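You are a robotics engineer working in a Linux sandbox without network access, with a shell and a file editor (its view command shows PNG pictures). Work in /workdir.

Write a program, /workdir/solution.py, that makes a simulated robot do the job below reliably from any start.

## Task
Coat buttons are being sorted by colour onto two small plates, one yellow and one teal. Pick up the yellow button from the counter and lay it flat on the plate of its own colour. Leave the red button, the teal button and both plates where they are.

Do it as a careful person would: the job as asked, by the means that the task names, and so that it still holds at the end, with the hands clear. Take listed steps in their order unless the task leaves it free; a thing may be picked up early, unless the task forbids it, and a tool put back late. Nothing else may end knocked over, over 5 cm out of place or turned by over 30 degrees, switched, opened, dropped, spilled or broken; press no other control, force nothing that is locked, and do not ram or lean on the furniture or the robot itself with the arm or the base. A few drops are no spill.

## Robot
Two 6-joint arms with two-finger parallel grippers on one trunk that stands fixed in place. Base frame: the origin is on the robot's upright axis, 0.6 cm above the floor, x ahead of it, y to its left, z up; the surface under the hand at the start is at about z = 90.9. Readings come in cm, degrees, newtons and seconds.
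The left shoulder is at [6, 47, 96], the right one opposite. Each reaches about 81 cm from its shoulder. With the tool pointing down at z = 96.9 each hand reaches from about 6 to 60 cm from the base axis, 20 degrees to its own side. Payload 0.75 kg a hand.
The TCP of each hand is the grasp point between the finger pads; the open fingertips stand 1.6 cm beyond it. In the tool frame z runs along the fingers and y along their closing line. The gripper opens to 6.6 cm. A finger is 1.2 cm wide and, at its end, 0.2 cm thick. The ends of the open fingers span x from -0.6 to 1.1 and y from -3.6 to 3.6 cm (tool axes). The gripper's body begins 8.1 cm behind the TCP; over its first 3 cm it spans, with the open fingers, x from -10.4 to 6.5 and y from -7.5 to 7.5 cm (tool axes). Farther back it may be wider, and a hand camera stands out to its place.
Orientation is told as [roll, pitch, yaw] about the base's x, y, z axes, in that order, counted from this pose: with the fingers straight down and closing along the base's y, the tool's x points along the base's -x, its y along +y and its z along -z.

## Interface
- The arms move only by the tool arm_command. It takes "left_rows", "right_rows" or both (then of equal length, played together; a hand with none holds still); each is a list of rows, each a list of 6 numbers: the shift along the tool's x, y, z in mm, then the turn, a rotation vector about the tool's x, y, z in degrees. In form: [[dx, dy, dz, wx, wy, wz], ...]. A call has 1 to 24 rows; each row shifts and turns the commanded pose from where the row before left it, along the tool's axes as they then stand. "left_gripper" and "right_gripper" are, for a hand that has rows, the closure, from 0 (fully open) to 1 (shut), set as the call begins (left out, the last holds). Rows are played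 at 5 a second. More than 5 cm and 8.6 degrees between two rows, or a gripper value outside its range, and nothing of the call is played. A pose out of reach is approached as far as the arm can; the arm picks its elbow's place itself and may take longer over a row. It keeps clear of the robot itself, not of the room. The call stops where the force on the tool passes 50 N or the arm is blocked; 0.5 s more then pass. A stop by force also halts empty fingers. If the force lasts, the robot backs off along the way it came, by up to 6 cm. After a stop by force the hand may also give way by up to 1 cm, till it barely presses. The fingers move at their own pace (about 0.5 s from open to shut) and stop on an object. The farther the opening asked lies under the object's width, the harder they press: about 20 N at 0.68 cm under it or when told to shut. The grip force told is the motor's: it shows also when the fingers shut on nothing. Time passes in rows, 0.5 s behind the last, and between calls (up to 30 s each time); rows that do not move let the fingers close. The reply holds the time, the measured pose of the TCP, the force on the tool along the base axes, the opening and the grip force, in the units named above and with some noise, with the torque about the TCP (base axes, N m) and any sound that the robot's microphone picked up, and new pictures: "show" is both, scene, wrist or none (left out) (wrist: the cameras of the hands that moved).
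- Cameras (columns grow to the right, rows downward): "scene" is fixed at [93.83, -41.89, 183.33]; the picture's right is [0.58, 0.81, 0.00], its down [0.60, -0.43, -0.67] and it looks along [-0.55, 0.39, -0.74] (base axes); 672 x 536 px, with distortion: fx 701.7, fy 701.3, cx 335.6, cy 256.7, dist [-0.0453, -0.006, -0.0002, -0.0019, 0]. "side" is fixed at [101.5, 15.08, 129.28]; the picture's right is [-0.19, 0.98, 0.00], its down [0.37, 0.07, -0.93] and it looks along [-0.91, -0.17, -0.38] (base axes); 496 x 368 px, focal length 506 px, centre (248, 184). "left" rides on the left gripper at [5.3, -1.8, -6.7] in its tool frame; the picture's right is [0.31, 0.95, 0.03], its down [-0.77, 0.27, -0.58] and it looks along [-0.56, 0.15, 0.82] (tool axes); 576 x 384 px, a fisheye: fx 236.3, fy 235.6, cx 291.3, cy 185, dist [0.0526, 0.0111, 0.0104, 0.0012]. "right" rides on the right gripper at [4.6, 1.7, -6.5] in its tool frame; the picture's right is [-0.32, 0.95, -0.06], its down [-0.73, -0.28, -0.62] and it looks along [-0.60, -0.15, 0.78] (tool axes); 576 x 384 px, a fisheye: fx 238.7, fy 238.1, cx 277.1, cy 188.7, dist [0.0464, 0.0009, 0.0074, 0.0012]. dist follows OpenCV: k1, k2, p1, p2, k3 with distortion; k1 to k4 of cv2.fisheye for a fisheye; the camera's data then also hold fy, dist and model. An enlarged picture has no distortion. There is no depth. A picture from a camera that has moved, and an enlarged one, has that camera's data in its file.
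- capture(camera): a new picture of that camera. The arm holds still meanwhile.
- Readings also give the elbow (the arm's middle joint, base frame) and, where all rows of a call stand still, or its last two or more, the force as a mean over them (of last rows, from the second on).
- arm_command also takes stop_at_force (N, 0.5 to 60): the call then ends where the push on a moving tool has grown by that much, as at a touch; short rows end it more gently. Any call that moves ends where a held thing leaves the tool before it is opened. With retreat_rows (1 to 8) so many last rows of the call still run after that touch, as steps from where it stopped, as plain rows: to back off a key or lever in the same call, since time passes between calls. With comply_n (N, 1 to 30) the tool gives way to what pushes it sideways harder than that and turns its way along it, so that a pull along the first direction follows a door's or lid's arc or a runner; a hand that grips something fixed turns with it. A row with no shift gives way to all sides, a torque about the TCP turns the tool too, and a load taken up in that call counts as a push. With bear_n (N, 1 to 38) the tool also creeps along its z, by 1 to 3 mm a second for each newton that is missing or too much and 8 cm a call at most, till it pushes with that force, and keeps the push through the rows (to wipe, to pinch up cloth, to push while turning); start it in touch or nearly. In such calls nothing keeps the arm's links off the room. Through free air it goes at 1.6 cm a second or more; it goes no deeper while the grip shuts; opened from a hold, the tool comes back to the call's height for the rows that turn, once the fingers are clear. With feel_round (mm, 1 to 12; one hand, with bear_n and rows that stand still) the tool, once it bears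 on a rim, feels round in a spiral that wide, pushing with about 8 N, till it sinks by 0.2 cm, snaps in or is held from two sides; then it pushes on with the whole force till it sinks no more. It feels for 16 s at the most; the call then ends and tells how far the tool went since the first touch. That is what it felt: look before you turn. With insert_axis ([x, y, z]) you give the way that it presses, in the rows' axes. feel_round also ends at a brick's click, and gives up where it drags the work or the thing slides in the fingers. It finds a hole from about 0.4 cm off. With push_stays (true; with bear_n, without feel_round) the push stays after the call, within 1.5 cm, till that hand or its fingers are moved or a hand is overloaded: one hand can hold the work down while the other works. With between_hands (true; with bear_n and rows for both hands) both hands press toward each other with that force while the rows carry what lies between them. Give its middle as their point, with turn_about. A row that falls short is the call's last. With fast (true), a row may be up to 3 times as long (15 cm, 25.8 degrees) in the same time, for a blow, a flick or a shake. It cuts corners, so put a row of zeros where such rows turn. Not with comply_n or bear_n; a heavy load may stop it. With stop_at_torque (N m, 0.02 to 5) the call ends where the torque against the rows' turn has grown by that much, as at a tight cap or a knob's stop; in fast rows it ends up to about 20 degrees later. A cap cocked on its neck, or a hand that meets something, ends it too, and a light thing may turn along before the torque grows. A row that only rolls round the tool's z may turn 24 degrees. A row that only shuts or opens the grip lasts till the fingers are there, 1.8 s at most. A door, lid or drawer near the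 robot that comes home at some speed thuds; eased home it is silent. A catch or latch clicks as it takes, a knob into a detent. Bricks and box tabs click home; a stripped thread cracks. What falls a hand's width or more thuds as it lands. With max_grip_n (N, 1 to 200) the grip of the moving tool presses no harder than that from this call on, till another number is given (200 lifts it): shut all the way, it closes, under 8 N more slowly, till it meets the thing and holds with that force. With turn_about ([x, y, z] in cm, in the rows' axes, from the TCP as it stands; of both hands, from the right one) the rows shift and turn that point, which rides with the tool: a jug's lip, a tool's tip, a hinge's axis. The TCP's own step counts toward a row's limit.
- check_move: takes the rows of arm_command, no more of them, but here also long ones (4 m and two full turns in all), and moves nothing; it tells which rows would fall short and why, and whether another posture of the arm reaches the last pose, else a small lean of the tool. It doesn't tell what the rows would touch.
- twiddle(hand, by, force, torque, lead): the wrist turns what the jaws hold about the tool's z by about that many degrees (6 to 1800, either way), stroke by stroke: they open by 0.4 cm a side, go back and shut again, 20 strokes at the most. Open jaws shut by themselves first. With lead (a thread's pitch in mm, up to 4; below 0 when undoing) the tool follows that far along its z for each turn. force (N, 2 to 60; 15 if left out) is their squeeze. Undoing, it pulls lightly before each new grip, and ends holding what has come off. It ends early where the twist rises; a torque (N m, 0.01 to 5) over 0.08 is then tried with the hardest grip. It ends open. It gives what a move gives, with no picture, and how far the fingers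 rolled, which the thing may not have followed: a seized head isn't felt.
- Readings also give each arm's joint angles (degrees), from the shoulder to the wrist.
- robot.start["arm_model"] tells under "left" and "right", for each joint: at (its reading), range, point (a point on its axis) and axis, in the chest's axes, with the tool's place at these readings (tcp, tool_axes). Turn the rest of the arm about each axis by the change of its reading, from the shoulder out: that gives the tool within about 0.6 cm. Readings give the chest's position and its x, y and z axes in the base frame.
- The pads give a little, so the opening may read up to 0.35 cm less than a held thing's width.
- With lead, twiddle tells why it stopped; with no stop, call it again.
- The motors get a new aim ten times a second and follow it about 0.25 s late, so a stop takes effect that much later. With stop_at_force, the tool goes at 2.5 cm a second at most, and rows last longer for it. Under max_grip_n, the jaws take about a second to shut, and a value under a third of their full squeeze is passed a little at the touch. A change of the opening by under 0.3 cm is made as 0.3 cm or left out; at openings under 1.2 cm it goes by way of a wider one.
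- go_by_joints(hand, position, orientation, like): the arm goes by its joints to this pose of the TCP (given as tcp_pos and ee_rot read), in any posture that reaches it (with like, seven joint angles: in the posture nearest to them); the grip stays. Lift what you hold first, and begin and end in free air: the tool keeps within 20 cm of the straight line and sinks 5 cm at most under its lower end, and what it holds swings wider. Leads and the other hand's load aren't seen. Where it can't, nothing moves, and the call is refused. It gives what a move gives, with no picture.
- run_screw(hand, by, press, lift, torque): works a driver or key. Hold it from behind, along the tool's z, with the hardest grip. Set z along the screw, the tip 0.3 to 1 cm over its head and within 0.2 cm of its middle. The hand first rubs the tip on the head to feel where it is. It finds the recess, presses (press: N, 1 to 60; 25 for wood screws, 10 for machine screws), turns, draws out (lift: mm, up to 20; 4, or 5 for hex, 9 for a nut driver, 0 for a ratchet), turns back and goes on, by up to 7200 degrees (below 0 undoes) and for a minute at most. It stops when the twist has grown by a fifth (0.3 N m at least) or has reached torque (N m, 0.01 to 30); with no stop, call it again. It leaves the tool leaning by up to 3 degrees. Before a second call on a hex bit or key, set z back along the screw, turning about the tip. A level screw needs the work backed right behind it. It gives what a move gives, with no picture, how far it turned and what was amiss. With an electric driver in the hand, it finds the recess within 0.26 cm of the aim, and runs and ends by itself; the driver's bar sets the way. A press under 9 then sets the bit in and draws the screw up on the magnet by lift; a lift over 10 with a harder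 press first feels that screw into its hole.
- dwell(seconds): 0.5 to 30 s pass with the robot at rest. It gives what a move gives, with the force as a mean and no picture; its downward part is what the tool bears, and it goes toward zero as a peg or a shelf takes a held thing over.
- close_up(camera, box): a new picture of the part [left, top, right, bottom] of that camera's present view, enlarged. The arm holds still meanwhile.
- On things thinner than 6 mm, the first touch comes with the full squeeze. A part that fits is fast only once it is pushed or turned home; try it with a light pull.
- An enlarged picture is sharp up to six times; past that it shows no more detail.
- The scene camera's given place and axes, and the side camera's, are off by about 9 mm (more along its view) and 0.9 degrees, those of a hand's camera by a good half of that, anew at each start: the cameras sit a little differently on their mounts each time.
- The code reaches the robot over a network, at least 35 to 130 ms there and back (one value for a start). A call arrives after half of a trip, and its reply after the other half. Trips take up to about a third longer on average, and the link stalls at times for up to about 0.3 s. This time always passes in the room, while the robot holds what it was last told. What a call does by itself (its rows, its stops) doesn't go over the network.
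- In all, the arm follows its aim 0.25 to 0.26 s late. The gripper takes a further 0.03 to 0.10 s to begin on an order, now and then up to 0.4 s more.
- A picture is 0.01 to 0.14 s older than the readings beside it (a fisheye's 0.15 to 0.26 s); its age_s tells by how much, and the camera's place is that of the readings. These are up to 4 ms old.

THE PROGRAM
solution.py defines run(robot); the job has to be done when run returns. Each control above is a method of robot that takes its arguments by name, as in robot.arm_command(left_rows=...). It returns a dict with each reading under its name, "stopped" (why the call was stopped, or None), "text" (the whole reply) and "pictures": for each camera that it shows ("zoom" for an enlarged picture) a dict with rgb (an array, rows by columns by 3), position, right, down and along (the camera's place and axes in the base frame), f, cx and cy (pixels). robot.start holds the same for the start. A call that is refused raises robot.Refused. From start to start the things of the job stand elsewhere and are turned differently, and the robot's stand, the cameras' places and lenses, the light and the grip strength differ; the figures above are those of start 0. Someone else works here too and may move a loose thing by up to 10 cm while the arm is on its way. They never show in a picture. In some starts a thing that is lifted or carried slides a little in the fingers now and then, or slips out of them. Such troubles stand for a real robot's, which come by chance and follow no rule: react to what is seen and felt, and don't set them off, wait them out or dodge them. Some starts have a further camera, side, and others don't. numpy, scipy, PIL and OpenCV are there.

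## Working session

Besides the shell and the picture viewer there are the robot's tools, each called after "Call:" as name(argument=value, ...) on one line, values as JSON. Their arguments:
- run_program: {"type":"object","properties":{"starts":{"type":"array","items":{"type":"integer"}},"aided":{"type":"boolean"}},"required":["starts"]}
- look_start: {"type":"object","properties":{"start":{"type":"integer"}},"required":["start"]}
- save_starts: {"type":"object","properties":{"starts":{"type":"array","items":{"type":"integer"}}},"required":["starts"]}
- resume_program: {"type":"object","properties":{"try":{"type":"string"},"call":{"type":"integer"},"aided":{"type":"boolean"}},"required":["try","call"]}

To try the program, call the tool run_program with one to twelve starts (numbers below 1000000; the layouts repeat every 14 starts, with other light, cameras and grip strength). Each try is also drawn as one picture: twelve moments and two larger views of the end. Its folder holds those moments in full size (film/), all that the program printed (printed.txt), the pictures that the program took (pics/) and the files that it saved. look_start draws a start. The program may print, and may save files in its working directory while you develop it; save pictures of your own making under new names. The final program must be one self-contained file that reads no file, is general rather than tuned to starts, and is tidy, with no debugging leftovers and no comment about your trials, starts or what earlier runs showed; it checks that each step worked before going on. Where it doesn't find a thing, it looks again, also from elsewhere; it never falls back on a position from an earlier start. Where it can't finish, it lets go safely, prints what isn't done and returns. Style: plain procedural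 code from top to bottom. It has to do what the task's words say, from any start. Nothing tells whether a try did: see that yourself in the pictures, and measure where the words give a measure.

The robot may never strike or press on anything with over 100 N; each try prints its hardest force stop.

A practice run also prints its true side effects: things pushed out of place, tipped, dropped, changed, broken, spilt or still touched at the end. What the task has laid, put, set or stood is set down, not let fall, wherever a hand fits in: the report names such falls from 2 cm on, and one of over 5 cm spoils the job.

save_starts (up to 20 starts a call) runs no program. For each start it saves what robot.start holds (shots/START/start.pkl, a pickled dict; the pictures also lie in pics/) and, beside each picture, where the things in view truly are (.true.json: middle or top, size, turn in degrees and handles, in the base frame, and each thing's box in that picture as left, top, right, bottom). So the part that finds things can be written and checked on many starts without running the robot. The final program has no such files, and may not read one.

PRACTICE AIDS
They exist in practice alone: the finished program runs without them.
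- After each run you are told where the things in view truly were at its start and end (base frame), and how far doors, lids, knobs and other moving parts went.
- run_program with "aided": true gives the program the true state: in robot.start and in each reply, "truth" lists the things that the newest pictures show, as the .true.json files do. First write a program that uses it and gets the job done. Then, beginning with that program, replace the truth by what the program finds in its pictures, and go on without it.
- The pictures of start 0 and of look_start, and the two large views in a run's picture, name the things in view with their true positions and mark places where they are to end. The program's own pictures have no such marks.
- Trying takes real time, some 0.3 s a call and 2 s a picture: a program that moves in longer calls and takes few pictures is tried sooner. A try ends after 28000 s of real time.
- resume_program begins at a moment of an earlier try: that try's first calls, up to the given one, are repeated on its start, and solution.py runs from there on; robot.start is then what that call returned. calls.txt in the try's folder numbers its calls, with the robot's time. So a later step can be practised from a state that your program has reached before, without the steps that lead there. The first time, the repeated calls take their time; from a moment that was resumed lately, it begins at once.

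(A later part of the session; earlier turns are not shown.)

```bash
cd /workdir; cat > dev_list.py <<'E'
import pickle,json,glob,sys
import numpy as np
from PIL import Image
for i in range(20):
    s=pickle.load(open(f'shots/{i}/start.pkl','rb'))
    th={}
    for f in sorted(glob.glob(f'shots/{i}/pics/*.true.json')):
        cam=f.split('_')[-1].split('.')[0]
        for t in json.load(open(f))['things']:
            k=(t['name'],tuple(t['centre']))
            th.setdefault(k,[t,[]])[1].append(cam)
    print('==',i,list(s['pictures']),'L',s['left_tcp_pos'],s['left_ee_rot'],'R',s['right_tcp_pos'],s['right_ee_rot'],'scene',s['pictures']['scene']['position'], 'chest',s['chest position'])
    for k,(t,c) in sorted(th.items()):
        print('   ',k,t.get('size'),t.get('foot_top_z'),t.get('tilt'),c)
E
python3 dev_list.py
python3 -c "
import pickle,numpy as np
from PIL import Image
for n,g in enumerate([range(0,6),range(6,12),range(12,18)]):
    W=Image.new('RGB',(672*3,536*2))
    for j,i in enumerate(g):
        s=pickle.load(open(f'shots/{i}/start.pkl','rb'))
        W.paste(Image.fromarray(s['pictures']['scene']['rgb']),(672*(j%3),536*(j//3)))
    W.save(f'pics/m_scene{n}.png')
"
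```

```text
== 0 ['scene', 'right', 'left', 'side'] L [31.58, 16.2, 107.9] [0.7, 0.5, 0.3] R [28.52, -5.45, 107.82] [-0.7, 0.3, 0.0] scene [ 93.83 -41.89 183.33] chest [-0.0, 0.0, 95.99]
    ('coat button', (33.1, 7.6, 91.1)) [2.4, 2.4, 0.4] [90.9, 91.3] 0 ['left', 'right', 'scene', 'side']
    ('coat button', (40.6, -9.0, 91.1)) [2.4, 2.4, 0.4] [90.9, 91.3] 0 ['left', 'right', 'scene', 'side']
    ('coat button', (51.4, 27.1, 91.6)) [2.4, 2.4, 0.4] [91.4, 91.8] 0 ['left', 'right', 'scene', 'side']
    ('slow cooker', (43.6, 51.5, 100.2)) [33.0, 27.8, 18.6] [90.9, 109.5] 0 ['left', 'right', 'scene', 'side']
    ('slow cooker dial', (30.1, 45.2, 96.9)) None None None ['left', 'right', 'scene', 'side']
    ('slow cooker lid', (43.7, 51.5, 111.5)) [26.2, 26.2, 4.0] [109.5, 113.5] 0 ['left', 'right', 'scene', 'side']
    ('small plate', (51.4, 27.1, 91.9)) [17.6, 17.6, 2.0] [90.9, 92.9] 0 ['left', 'right', 'scene', 'side']
    ('used plate', (47.1, 3.1, 91.9)) [17.6, 17.6, 2.0] [90.9, 92.9] 0 ['left', 'right', 'scene', 'side']
== 1 ['scene', 'right', 'left', 'side'] L [33.3, 25.33, 109.61] [0.4, 0.5, 0.0] R [28.2, -6.85, 109.37] [-0.7, 0.3, 0.0] scene [ 75.24 -25.65 160.49] chest [0.01, 0.01, 95.98]
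    ('coat button', (32.7, 14.3, 92.6)) [2.3, 2.3, 0.4] [92.4, 92.8] 0 ['left', 'right', 'scene', 'side']
    ('coat button', (40.6, -6.3, 92.6)) [2.3, 2.3, 0.4] [92.4, 92.8] 0 ['left', 'right', 'scene', 'side']
    ('coat button', (55.8, 28.2, 93.1)) [2.3, 2.3, 0.4] [92.9, 93.3] 0 ['left', 'right', 'scene', 'side']
    ('dishwasher program dial', (30.1, 16.3, 81.1)) None None None ['left', 'right', 'scene', 'side']
    ('slow cooker', (51.1, 53.4, 101.7)) [33.0, 27.8, 18.6] [92.4, 111.0] 0 ['left', 'right', 'scene', 'side']
    ('slow cooker dial', (36.9, 48.7, 98.4)) None None None ['left', 'right', 'scene', 'side']
    ('slow cooker lid', (51.2, 53.4, 113.0)) [26.2, 26.2, 4.0] [111.0, 115.0] 0 ['left', 'right', 'scene', 'side']
    ('small plate', (55.8, 28.2, 93.4)) [17.6, 17.6, 2.0] [92.4, 94.4] 0 ['left', 'right', 'scene', 'side']
    ('used plate', (50.5, 7.4, 93.4)) [17.6, 17.6, 2.0] [92.4, 94.4] 0 ['left', 'right', 'scene', 'side']
== 2 ['scene', 'right', 'left', 'side'] L [28.87, 20.55, 112.79] [0.5, 0.3, 0.0] R [28.03, -7.26, 107.91] [-0.6, 0.4, 0.1] scene [ 84.17  31.51 160.17] chest [0.02, 0.0, 96.0]
    ('coat button', (38.8, 0.9, 91.1)) [2.2, 2.2, 0.4] [90.9, 91.3] 0 ['left', 'right', 'scene', 'side']
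    ('coat button', (42.7, -3.3, 91.1)) [2.2, 2.2, 0.4] [90.9, 91.3] 0 ['left', 'right', 'scene', 'side']
    ('coat button', (53.4, 32.9, 91.6)) [2.2, 2.2, 0.4] [91.4, 91.8] 0 ['left', 'right', 'scene', 'side']
    ('dishwasher program dial', (29.5, 17.8, 79.7)) None None None ['left', 'right', 'scene', 'side']
    ('slow cooker', (45.5, 57.2, 100.2)) [33.0, 27.8, 18.6] [90.9, 109.5] 0 ['left', 'right', 'scene', 'side']
    ('slow cooker dial', (32.0, 50.8, 96.9)) None None None ['left', 'right', 'scene', 'side']
    ('slow cooker lid', (45.5, 57.3, 111.5)) [26.2, 26.2, 4.0] [109.5, 113.5] 0 ['left', 'right', 'scene', 'side']
    ('small plate', (53.4, 32.9, 91.9)) [17.6, 17.6, 2.0] [90.9, 92.9] 0 ['left', 'right', 'scene', 'side']
    ('used plate', (52.4, 11.3, 91.9)) [17.6, 17.6, 2.0] [90.9, 92.9] 0 ['left', 'right', 'scene', 'side']
== 3 ['scene', 'right', 'left', 'side'] L [38.57, 27.38, 108.19] [0.4, 0.6, -0.1] R [30.01, -46.93, 115.76] [0.1, 0.4, -0.1] scene [ 92.05  -5.43 164.68] chest [-0.03, 0.0, 95.99]
    ('coat button', (34.0, 19.8, 91.3)) [2.3, 2.3, 0.4] [91.1, 91.5] 0 ['left', 'right', 'scene', 'side']
    ('coat button', (39.6, -5.8, 91.3)) [2.3, 2.3, 0.4] [91.1, 91.5] 0 ['left', 'right', 'scene', 'side']
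    ('coat button', (55.3, 28.5, 91.8)) [2.3, 2.3, 0.4] [91.6, 92.0] 0 ['left', 'right', 'scene', 'side']
    ('dishcloth', (68.5, -45.1, 100.1)) None None None ['left', 'right', 'scene', 'side']
    ('dishwasher program dial', (29.5, 16.9, 79.8)) None None None ['left', 'right', 'scene', 'side']
    ('faucet spout', (67.6, -51.1, 111.7)) None None None ['left', 'right', 'scene', 'side']
    ('slow cooker', (51.0, 53.7, 100.4)) [33.0, 27.8, 18.6] [91.1, 109.7] 0 ['left', 'right', 'scene', 'side']
    ('slow cooker dial', (36.7, 49.3, 97.0)) None None None ['left', 'right', 'scene', 'side']
    ('slow cooker lid', (51.1, 53.7, 111.7)) [26.2, 26.2, 4.0] [109.7, 113.7] 0 ['left', 'right', 'scene', 'side']
    ('small plate', (55.3, 28.5, 92.1)) [17.6, 17.6, 2.0] [91.1, 93.1] 0 ['left', 'right', 'scene', 'side']
    ('used plate', (50.4, 5.1, 92.1)) [17.6, 17.6, 2.0] [91.1, 93.1] 0 ['left', 'right', 'scene', 'side']
== 4 ['scene', 'right', 'left', 'side'] L [34.98, 22.91, 108.09] [0.4, 0.6, -0.1] R [28.73, -4.03, 107.81] [-0.9, 0.5, 0.1] scene [ 81.35 -26.29 150.95] chest [-0.0, -0.02, 96.01]
    ('coat button', (33.3, 9.4, 91.2)) [2.2, 2.2, 0.4] [91.0, 91.4] 0 ['left', 'right', 'scene', 'side']
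    ('coat button', (42.3, -4.9, 91.2)) [2.2, 2.2, 0.4] [91.0, 91.4] 0 ['left', 'right', 'scene', 'side']
    ('coat button', (55.6, 30.4, 91.7)) [2.2, 2.2, 0.4] [91.5, 91.9] 0 ['left', 'right', 'scene', 'side']
    ('dishwasher program dial', (30.6, 17.0, 79.7)) None None None ['left', 'right', 'scene', 'side']
    ('dishwasher start button', (32.1, -10.9, 79.1)) None None None ['left', 'right', 'scene', 'side']
    ('slow cooker', (49.4, 55.2, 100.3)) [33.0, 27.8, 18.6] [91.0, 109.6] 0 ['left', 'right', 'scene', 'side']
    ('slow cooker dial', (35.5, 49.8, 97.0)) None None None ['left', 'right', 'scene', 'side']
    ('slow cooker lid', (49.5, 55.3, 111.6)) [26.2, 26.2, 4.0] [109.6, 113.6] 0 ['left', 'right', 'scene', 'side']
    ('small plate', (55.6, 30.4, 92.0)) [17.6, 17.6, 2.0] [91.0, 93.0] 0 ['left', 'right', 'scene', 'side']
    ('used plate', (48.1, 8.6, 92.0)) [17.6, 17.6, 2.0] [91.0, 93.0] 0 ['left', 'right', 'scene', 'side']
== 5 ['scene', 'right', 'left', 'side'] L [31.13, 16.96, 107.72] [0.6, 0.4, 0.0] R [27.05, -10.49, 107.66] [-0.6, 0.3, -0.1] scene [105.15  -7.78 180.22] chest [-0.0, 0.01, 96.0]
    ('coat button', (33.4, -1.0, 90.8)) [2.4, 2.4, 0.4] [90.6, 91.0] 0 ['left', 'right', 'scene', 'side']
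    ('coat button', (38.4, -3.9, 90.8)) [2.4, 2.4, 0.4] [90.6, 91.0] 0 ['left', 'right', 'scene', 'side']
    ('coat button', (54.1, 30.3, 91.3)) [2.4, 2.4, 0.4] [91.1, 91.5] 0 ['left', 'right', 'scene', 'side']
    ('slow cooker', (49.7, 55.6, 99.9)) [33.0, 27.8, 18.6] [90.6, 109.2] 0 ['left', 'right', 'scene', 'side']
    ('slow cooker dial', (35.5, 51.1, 96.6)) None None None ['left', 'right', 'scene', 'side']
    ('slow cooker lid', (49.8, 55.6, 111.2)) [26.2, 26.2, 4.0] [109.2, 113.2] 0 ['left', 'right', 'scene', 'side']
    ('small plate', (54.1, 30.3, 91.6)) [17.6, 17.6, 2.0] [90.6, 92.6] 0 ['left', 'right', 'scene', 'side']
    ('used plate', (45.0, 11.4, 91.6)) [17.6, 17.6, 2.0] [90.6, 92.6] 0 ['left', 'right', 'scene', 'side']
== 6 ['scene', 'right', 'left', 'side'] L [27.26, 10.13, 112.91] [0.5, 0.3, 0.0] R [26.43, -11.94, 109.24] [-0.6, 0.4, 0.2] scene [123.7   -4.29 169.6 ] chest [0.0, -0.01, 95.99]
    ('coat button', (38.7, -2.7, 92.4)) [2.3, 2.3, 0.4] [92.2, 92.6] 0 ['left', 'right', 'scene', 'side']
    ('coat button', (41.7, -9.2, 92.4)) [2.3, 2.3, 0.4] [92.2, 92.6] 0 ['left', 'right', 'scene', 'side']
    ('coat button', (55.1, 26.0, 92.9)) [2.3, 2.3, 0.4] [92.7, 93.1] 0 ['left', 'right', 'scene', 'side']
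    ('dishwasher program dial', (30.1, 12.8, 80.9)) None None None ['left', 'right', 'scene', 'side']
    ('slow cooker dial', (35.2, 45.6, 98.2)) None None None ['left', 'right', 'scene', 'side']
    ('small plate', (55.1, 26.0, 93.2)) [17.6, 17.6, 2.0] [92.2, 94.2] 0 ['left', 'right', 'scene', 'side']
    ('used plate', (50.4, 1.8, 93.2)) [17.6, 17.6, 2.0] [92.2, 94.2] 0 ['left', 'right', 'scene', 'side']
== 7 ['scene', 'right', 'left', 'side'] L [36.09, 34.32, 112.61] [0.1, 0.7, -0.1] R [30.03, -47.04, 115.74] [-0.1, 0.5, 0.2] scene [ 73.11 -68.66 154.04] chest [-0.01, -0.0, 95.99]
    ('coat button', (34.5, 12.6, 92.7)) [2.4, 2.4, 0.4] [92.5, 92.8] 0 ['left', 'right', 'scene', 'side']
    ('coat button', (40.3, 3.2, 92.7)) [2.4, 2.4, 0.4] [92.5, 92.8] 0 ['left', 'right', 'scene', 'side']
    ('coat button', (50.4, 39.5, 93.2)) [2.4, 2.4, 0.4] [93.0, 93.3] 0 ['left', 'right', 'scene', 'side']
    ('dishwasher program dial', (26.7, 24.0, 81.2)) None None None ['left', 'right', 'scene', 'side']
    ('slow cooker', (42.1, 63.7, 101.8)) [33.0, 27.8, 18.6] [92.5, 111.1] 0 ['left', 'right', 'scene', 'side']
    ('slow cooker dial', (28.7, 57.1, 98.4)) None None None ['left', 'right', 'scene', 'side']
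    ('slow cooker lid', (42.2, 63.7, 113.1)) [26.2, 26.2, 4.0] [111.1, 115.1] 0 ['left', 'right', 'scene', 'side']
    ('small plate', (50.4, 39.5, 93.5)) [17.6, 17.6, 2.0] [92.5, 94.4] 0 ['left', 'right', 'scene', 'side']
    ('used plate', (50.2, 12.4, 93.5)) [17.6, 17.6, 2.0] [92.5, 94.4] 0 ['left', 'right', 'scene', 'side']
== 8 ['scene', 'right', 'left', 'side'] L [35.21, 29.29, 110.58] [0.2, 0.6, -0.1] R [28.69, -4.57, 108.25] [-0.8, 0.4, 0.0] scene [-17.87  46.   146.17] chest [-0.01, 0.02, 96.01]
    ('coat button', (35.4, 16.1, 91.5)) [2.4, 2.4, 0.4] [91.3, 91.7] 0 ['left', 'right', 'scene', 'side']
    ('coat button', (39.8, -5.5, 91.5)) [2.4, 2.4, 0.4] [91.3, 91.7] 0 ['left', 'right', 'scene', 'side']
    ('coat button', (51.7, 30.3, 92.0)) [2.4, 2.4, 0.4] [91.8, 92.2] 0 ['left', 'right', 'scene', 'side']
    ('dishwasher program dial', (27.2, 16.0, 80.1)) None None None ['left', 'right', 'scene', 'side']
    ('dishwasher start button', (29.8, -11.9, 79.5)) None None None ['left', 'right', 'scene', 'side']
    ('slow cooker', (44.6, 54.9, 100.6)) [33.0, 27.8, 18.6] [91.3, 109.9] 0 ['left', 'right', 'scene', 'side']
    ('slow cooker dial', (30.9, 48.9, 97.3)) None None None ['left', 'right', 'scene', 'side']
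    ('slow cooker lid', (44.7, 54.9, 111.9)) [26.2, 26.2, 4.0] [109.9, 113.9] 0 ['left', 'right', 'scene', 'side']
    ('small plate', (51.7, 30.3, 92.3)) [17.6, 17.6, 2.0] [91.3, 93.3] 0 ['left', 'right', 'scene', 'side']
    ('used plate', (48.9, 10.1, 92.3)) [17.6, 17.6, 2.0] [91.3, 93.3] 0 ['left', 'right', 'scene', 'side']
== 9 ['scene', 'right', 'left', 'side'] L [26.88, 10.88, 109.48] [0.6, 0.4, 0.0] R [27.15, -10.21, 109.44] [-0.6, 0.3, 0.0] scene [ 74.95 -35.09 160.6 ] chest [0.0, 0.01, 96.0]
    ('coat button', (36.0, 10.1, 92.6)) [2.4, 2.4, 0.4] [92.4, 92.8] 0 ['left', 'right', 'scene', 'side']
    ('coat button', (37.9, -13.3, 92.6)) [2.4, 2.4, 0.4] [92.4, 92.8] 0 ['left', 'right', 'scene', 'side']
    ('coat button', (53.5, 21.0, 93.1)) [2.4, 2.4, 0.4] [92.9, 93.3] 0 ['left', 'right', 'scene', 'side']
    ('slow cooker', (49.1, 46.2, 101.7)) [33.0, 27.8, 18.6] [92.4, 111.0] 0 ['left', 'right', 'scene', 'side']
    ('slow cooker dial', (34.8, 41.7, 98.4)) None None None ['left', 'right', 'scene', 'side']
    ('slow cooker lid', (49.1, 46.2, 113.0)) [26.2, 26.2, 4.0] [111.0, 115.0] 0 ['left', 'right', 'scene', 'side']
    ('small plate', (53.5, 21.0, 93.4)) [17.6, 17.6, 2.0] [92.4, 94.4] 0 ['left', 'right', 'scene', 'side']
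    ('used plate', (49.3, -5.5, 93.4)) [17.6, 17.6, 2.0] [92.4, 94.4] 0 ['left', 'right', 'scene', 'side']
== 10 ['scene', 'right', 'left', 'side'] L [34.05, 24.4, 108.24] [0.5, 0.5, 0.0] R [28.94, -2.71, 108.06] [-0.8, 0.4, 0.0] scene [106.91  53.87 175.53] chest [0.0, 0.0, 96.01]
    ('coat button', (36.8, 15.8, 91.4)) [2.3, 2.3, 0.4] [91.2, 91.5] 0 ['left', 'right', 'scene', 'side']
    ('coat button', (43.4, -1.0, 91.4)) [2.3, 2.3, 0.4] [91.2, 91.5] 0 ['left', 'right', 'scene', 'side']
    ('coat button', (57.7, 33.9, 91.9)) [2.3, 2.3, 0.4] [91.7, 92.0] 0 ['left', 'right', 'scene', 'side']
    ('dishwasher program dial', (32.4, 21.2, 79.9)) None None None ['left', 'right', 'scene', 'side']
    ('slow cooker', (52.3, 58.9, 100.5)) [33.0, 27.8, 18.6] [91.2, 109.8] 0 ['left', 'right', 'scene', 'side']
    ('slow cooker dial', (38.2, 53.9, 97.1)) None None None ['left', 'right', 'scene', 'side']
    ('slow cooker lid', (52.3, 58.9, 111.8)) [26.2, 26.2, 4.0] [109.8, 113.8] 0 ['left', 'right', 'scene', 'side']
    ('small plate', (57.7, 33.9, 92.2)) [17.6, 17.6, 2.0] [91.2, 93.1] 0 ['left', 'right', 'scene', 'side']
    ('used plate', (50.0, 10.1, 92.2)) [17.6, 17.6, 2.0] [91.2, 93.1] 0 ['left', 'right', 'scene', 'side']
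== 11 ['scene', 'right', 'left', 'side'] L [30.06, 18.73, 107.72] [0.5, 0.5, 0.0] R [28.21, -6.77, 107.58] [-0.7, 0.3, 0.0] scene [ 87.93  -1.56 158.1 ] chest [0.0, 0.01, 96.01]
    ('coat button', (36.8, 8.6, 90.8)) [2.3, 2.3, 0.4] [90.6, 91.0] 0 ['left', 'right', 'scene', 'side']
    ('coat button', (42.2, -8.2, 90.8)) [2.3, 2.3, 0.4] [90.6, 91.0] 0 ['left', 'right', 'scene', 'side']
    ('coat button', (51.9, 28.2, 91.3)) [2.3, 2.3, 0.4] [91.1, 91.5] 0 ['left', 'right', 'scene', 'side']
    ('dishwasher program dial', (28.4, 12.4, 79.3)) None None None ['left', 'right', 'scene', 'side']
    ('dishwasher start button', (32.7, -15.2, 78.7)) None None None ['left', 'right', 'scene', 'side']
    ('slow cooker', (43.4, 52.3, 99.9)) [33.0, 27.8, 18.6] [90.6, 109.2] 0 ['left', 'right', 'scene', 'side']
    ('slow cooker dial', (30.1, 45.5, 96.6)) None None None ['left', 'right', 'scene', 'side']
    ('slow cooker lid', (43.5, 52.3, 111.2)) [26.2, 26.2, 4.0] [109.2, 113.2] 0 ['left', 'right', 'scene', 'side']
    ('small plate', (51.9, 28.2, 91.6)) [17.6, 17.6, 2.0] [90.6, 92.6] 0 ['left', 'right', 'scene', 'side']
    ('used plate', (50.9, 6.9, 91.6)) [17.6, 17.6, 2.0] [90.6, 92.6] 0 ['left', 'right', 'scene', 'side']
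== 12 ['scene', 'right', 'left', 'side'] L [26.15, 12.6, 107.98] [0.7, 0.3, -0.1] R [28.2, -7.02, 110.65] [-0.7, 0.3, 0.1] scene [ 93.75  15.24 154.97] chest [0.0, 0.01, 96.01]
    ('coat button', (38.1, 1.6, 91.1)) [2.3, 2.3, 0.4] [90.9, 91.3] 0 ['left', 'right', 'scene', 'side']
    ('coat button', (43.0, -6.2, 91.1)) [2.3, 2.3, 0.4] [90.9, 91.3] 0 ['left', 'right', 'scene', 'side']
    ('coat button', (58.6, 28.1, 91.6)) [2.3, 2.3, 0.4] [91.4, 91.8] 0 ['left', 'right', 'scene', 'side']
    ('dishwasher program dial', (32.8, 16.5, 79.7)) None None None ['left', 'right', 'scene', 'side']
    ('dishwasher start button', (32.4, -11.5, 79.1)) None None None ['left', 'right', 'scene', 'side']
    ('slow cooker dial', (40.0, 48.9, 96.9)) None None None ['left', 'right', 'scene', 'side']
    ('small plate', (58.6, 28.1, 91.9)) [17.6, 17.6, 2.0] [90.9, 92.9] 0 ['left', 'right', 'scene', 'side']
    ('used plate', (54.0, 6.7, 91.9)) [17.6, 17.6, 2.0] [90.9, 92.9] 0 ['left', 'right', 'scene', 'side']
== 13 ['scene', 'right', 'left', 'side'] L [39.37, 37.37, 108.93] [0.3, 0.6, 0.0] R [29.0, -1.93, 108.73] [-0.8, 0.4, 0.1] scene [ 79.    56.73 154.86] chest [-0.0, -0.01, 96.0]
    ('coat button', (32.5, 24.1, 92.0)) [2.4, 2.4, 0.4] [91.8, 92.2] 0 ['left', 'right', 'scene', 'side']
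    ('coat button', (40.4, -2.1, 92.0)) [2.4, 2.4, 0.4] [91.8, 92.2] 0 ['left', 'right', 'scene', 'side']
    ('coat button', (54.5, 32.8, 92.5)) [2.4, 2.4, 0.4] [92.3, 92.7] 0 ['left', 'right', 'scene', 'side']
    ('dishwasher program dial', (29.2, 20.1, 80.5)) None None None ['left', 'right', 'scene', 'side']
    ('slow cooker', (49.0, 57.8, 101.1)) [33.0, 27.8, 18.6] [91.8, 110.4] 0 ['left', 'right', 'scene', 'side']
    ('slow cooker dial', (35.0, 52.7, 97.8)) None None None ['left', 'right', 'scene', 'side']
    ('slow cooker lid', (49.1, 57.8, 112.4)) [26.2, 26.2, 4.0] [110.4, 114.4] 0 ['left', 'right', 'scene', 'side']
    ('small plate', (54.5, 32.8, 92.8)) [17.6, 17.6, 2.0] [91.8, 93.8] 0 ['left', 'right', 'scene', 'side']
    ('used plate', (48.3, 10.5, 92.8)) [17.6, 17.6, 2.0] [91.8, 93.8] 0 ['left', 'right', 'scene', 'side']
== 14 ['scene', 'right', 'left', 'side'] L [31.19, 16.87, 110.14] [0.7, 0.5, 0.0] R [27.59, -9.14, 111.62] [-0.7, 0.3, -0.1] scene [ 87.55  47.36 189.61] chest [0.02, 0.0, 96.0]
    ('coat button', (33.2, 7.6, 91.1)) [2.4, 2.4, 0.4] [90.9, 91.3] 0 ['left', 'right', 'scene', 'side']
    ('coat button', (40.5, -9.0, 91.1)) [2.4, 2.4, 0.4] [90.9, 91.3] 0 ['left', 'right', 'scene', 'side']
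    ('coat button', (51.4, 27.1, 91.6)) [2.4, 2.4, 0.4] [91.4, 91.8] 0 ['left', 'right', 'scene', 'side']
    ('dishwasher program dial', (27.4, 12.1, 79.6)) None None None ['left', 'right', 'scene', 'side']
    ('slow cooker', (43.6, 51.5, 100.2)) [33.0, 27.8, 18.6] [90.9, 109.5] 0 ['left', 'right', 'scene', 'side']
    ('slow cooker dial', (30.1, 45.2, 96.9)) None None None ['left', 'right', 'scene', 'side']
    ('slow cooker lid', (43.7, 51.5, 111.5)) [26.2, 26.2, 4.0] [109.5, 113.5] 0 ['left', 'right', 'scene', 'side']
    ('small plate', (51.4, 27.1, 91.9)) [17.6, 17.6, 2.0] [90.9, 92.9] 0 ['left', 'right', 'scene', 'side']
    ('used plate', (47.1, 3.0, 91.9)) [17.6, 17.6, 2.0] [90.9, 92.9] 0 ['left', 'right', 'scene', 'side']
== 15 ['scene', 'right', 'left', 'side'] L [29.44, 19.75, 109.58] [0.5, 0.4, 0.0] R [28.54, -5.35, 109.41] [-0.7, 0.4, 0.0] scene [ 91.16  23.42 153.53] chest [0.02, 0.01, 96.0]
    ('coat button', (32.7, 14.3, 92.6)) [2.3, 2.3, 0.4] [92.4, 92.8] 0 ['left', 'right', 'scene', 'side']
    ('coat button', (40.6, -6.3, 92.6)) [2.3, 2.3, 0.4] [92.4, 92.8] 0 ['left', 'right', 'scene', 'side']
    ('coat button', (55.8, 28.2, 93.1)) [2.3, 2.3, 0.4] [92.9, 93.3] 0 ['left', 'right', 'scene', 'side']
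    ('dishwasher program dial', (30.1, 16.3, 81.1)) None None None ['left', 'right', 'scene', 'side']
    ('slow cooker', (51.1, 53.4, 101.7)) [33.0, 27.8, 18.6] [92.4, 111.0] 0 ['left', 'right', 'scene', 'side']
    ('slow cooker dial', (36.9, 48.7, 98.4)) None None None ['left', 'right', 'scene', 'side']
    ('slow cooker lid', (51.2, 53.4, 113.0)) [26.2, 26.2, 4.0] [111.0, 115.0] 0 ['left', 'right', 'scene', 'side']
    ('small plate', (55.8, 28.2, 93.4)) [17.6, 17.6, 2.0] [92.4, 94.4] 0 ['left', 'right', 'scene', 'side']
    ('used plate', (50.5, 7.4, 93.4)) [17.6, 17.6, 2.0] [92.4, 94.4] 0 ['left', 'right', 'scene', 'side']
== 16 ['scene', 'right', 'left', 'side'] L [33.98, 24.47, 108.08] [0.5, 0.5, 0.0] R [27.22, -9.95, 107.96] [-0.7, 0.5, 0.1] scene [102.1   11.7  144.93] chest [-0.01, 0.0, 96.01]
    ('coat button', (38.8, 0.9, 91.1)) [2.2, 2.2, 0.4] [90.9, 91.3] 0 ['left', 'right', 'scene', 'side']
    ('coat button', (42.7, -3.3, 91.1)) [2.2, 2.2, 0.4] [90.9, 91.3] 0 ['left', 'right', 'scene', 'side']
    ('coat button', (53.4, 32.9, 91.6)) [2.2, 2.2, 0.4] [91.4, 91.8] 0 ['left', 'right', 'scene', 'side']
    ('dishwasher program dial', (29.5, 17.8, 79.7)) None None None ['left', 'right', 'scene', 'side']
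    ('dishwasher start button', (33.0, -10.0, 79.1)) None None None ['left', 'right', 'scene', 'side']
    ('slow cooker', (45.5, 57.2, 100.2)) [33.0, 27.8, 18.6] [90.9, 109.5] 0 ['left', 'right', 'scene', 'side']
    ('slow cooker dial', (32.0, 50.8, 96.9)) None None None ['left', 'right', 'scene', 'side']
    ('slow cooker lid', (45.5, 57.3, 111.5)) [26.2, 26.2, 4.0] [109.5, 113.5] 0 ['left', 'right', 'scene', 'side']
    ('small plate', (53.4, 32.9, 91.9)) [17.6, 17.6, 2.0] [90.9, 92.9] 0 ['left', 'right', 'scene', 'side']
    ('used plate', (52.4, 11.3, 91.9)) [17.6, 17.6, 2.0] [90.9, 92.9] 0 ['left', 'right', 'scene', 'side']
== 17 ['scene', 'right', 'left', 'side'] L [32.36, 26.61, 112.39] [0.4, 0.4, -0.1] R [28.66, -4.61, 108.07] [-0.7, 0.4, 0.0] scene [-11.    35.52 161.54] chest [-0.01, -0.02, 96.0]
    ('coat button', (34.0, 19.8, 91.3)) [2.3, 2.3, 0.4] [91.1, 91.5] 0 ['left', 'right', 'scene', 'side']
    ('coat button', (39.6, -5.8, 91.3)) [2.3, 2.3, 0.4] [91.1, 91.5] 0 ['left', 'right', 'scene', 'side']
    ('coat button', (55.3, 28.5, 91.8)) [2.3, 2.3, 0.4] [91.6, 92.0] 0 ['left', 'right', 'scene', 'side']
    ('dishwasher power button', (30.7, 22.9, 79.2)) None None None ['left', 'right', 'scene', 'side']
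    ('dishwasher program dial', (29.5, 16.9, 79.8)) None None None ['left', 'right', 'scene', 'side']
    ('dishwasher start button', (29.0, -11.1, 79.2)) None None None ['left', 'right', 'scene', 'side']
    ('slow cooker', (51.0, 53.7, 100.4)) [33.0, 27.8, 18.6] [91.1, 109.7] 0 ['left', 'right', 'scene', 'side']
    ('slow cooker dial', (36.7, 49.3, 97.0)) None None None ['left', 'right', 'scene', 'side']
    ('slow cooker lid', (51.1, 53.7, 111.7)) [26.2, 26.2, 4.0] [109.7, 113.7] 0 ['left', 'right', 'scene', 'side']
    ('small plate', (55.3, 28.5, 92.1)) [17.6, 17.6, 2.0] [91.1, 93.1] 0 ['left', 'right', 'scene', 'side']
    ('used plate', (50.4, 5.1, 92.1)) [17.6, 17.6, 2.0] [91.1, 93.1] 0 ['left', 'right', 'scene', 'side']
== 18 ['scene', 'right', 'left', 'side'] L [29.46, 19.62, 111.72] [0.5, 0.5, -0.1] R [28.51, -5.43, 107.87] [-0.8, 0.5, 0.1] scene [ 84.42  26.13 156.69] chest [-0.01, -0.01, 96.0]
    ('coat button', (33.3, 9.4, 91.2)) [2.2, 2.2, 0.4] [91.0, 91.4] 0 ['left', 'right', 'scene', 'side']
    ('coat button', (42.3, -4.9, 91.2)) [2.2, 2.2, 0.4] [91.0, 91.4] 0 ['left', 'right', 'scene', 'side']
    ('coat button', (55.6, 30.4, 91.7)) [2.2, 2.2, 0.4] [91.5, 91.9] 0 ['left', 'right', 'scene', 'side']
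    ('dishwasher program dial', (30.6, 17.0, 79.7)) None None None ['left', 'right', 'scene', 'side']
    ('slow cooker', (49.4, 55.2, 100.3)) [33.0, 27.8, 18.6] [91.0, 109.6] 0 ['left', 'right', 'scene', 'side']
    ('slow cooker dial', (35.5, 49.8, 97.0)) None None None ['left', 'right', 'scene', 'side']
    ('slow cooker lid', (49.5, 55.3, 111.6)) [26.2, 26.2, 4.0] [109.6, 113.6] 0 ['left', 'right', 'scene', 'side']
    ('small plate', (55.6, 30.4, 92.0)) [17.6, 17.6, 2.0] [91.0, 93.0] 0 ['left', 'right', 'scene', 'side']
    ('used plate', (48.1, 8.6, 92.0)) [17.6, 17.6, 2.0] [91.0, 93.0] 0 ['left', 'right', 'scene', 'side']
== 19 ['scene', 'right', 'left', 'side'] L [30.27, 18.45, 110.86] [0.4, 0.3, 0.1] R [28.32, -6.27, 107.57] [-0.8, 0.4, 0.0] scene [ 81.95  33.67 148.94] chest [-0.02, 0.01, 96.0]
    ('coat button', (33.4, -1.0, 90.8)) [2.4, 2.4, 0.4] [90.6, 91.0] 0 ['left', 'right', 'scene', 'side']
    ('coat button', (38.4, -4.0, 90.8)) [2.4, 2.4, 0.4] [90.6, 91.0] 0 ['left', 'right', 'scene', 'side']
    ('coat button', (54.1, 30.3, 91.3)) [2.4, 2.4, 0.4] [91.1, 91.5] 0 ['left', 'right', 'scene', 'side']
    ('slow cooker', (49.8, 55.5, 99.9)) [33.0, 27.8, 18.6] [90.6, 109.2] 0 ['left', 'right', 'scene', 'side']
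    ('slow cooker dial', (35.5, 51.1, 96.6)) None None None ['left', 'right', 'scene', 'side']
    ('slow cooker lid', (49.8, 55.6, 111.2)) [26.2, 26.2, 4.0] [109.2, 113.2] 0 ['left', 'right', 'scene', 'side']
    ('small plate', (54.1, 30.3, 91.6)) [17.6, 17.6, 2.0] [90.6, 92.6] 0 ['left', 'right', 'scene', 'side']
    ('used plate', (45.0, 11.3, 91.6)) [17.6, 17.6, 2.0] [90.6, 92.6] 0 ['left', 'right', 'scene', 'side']
```

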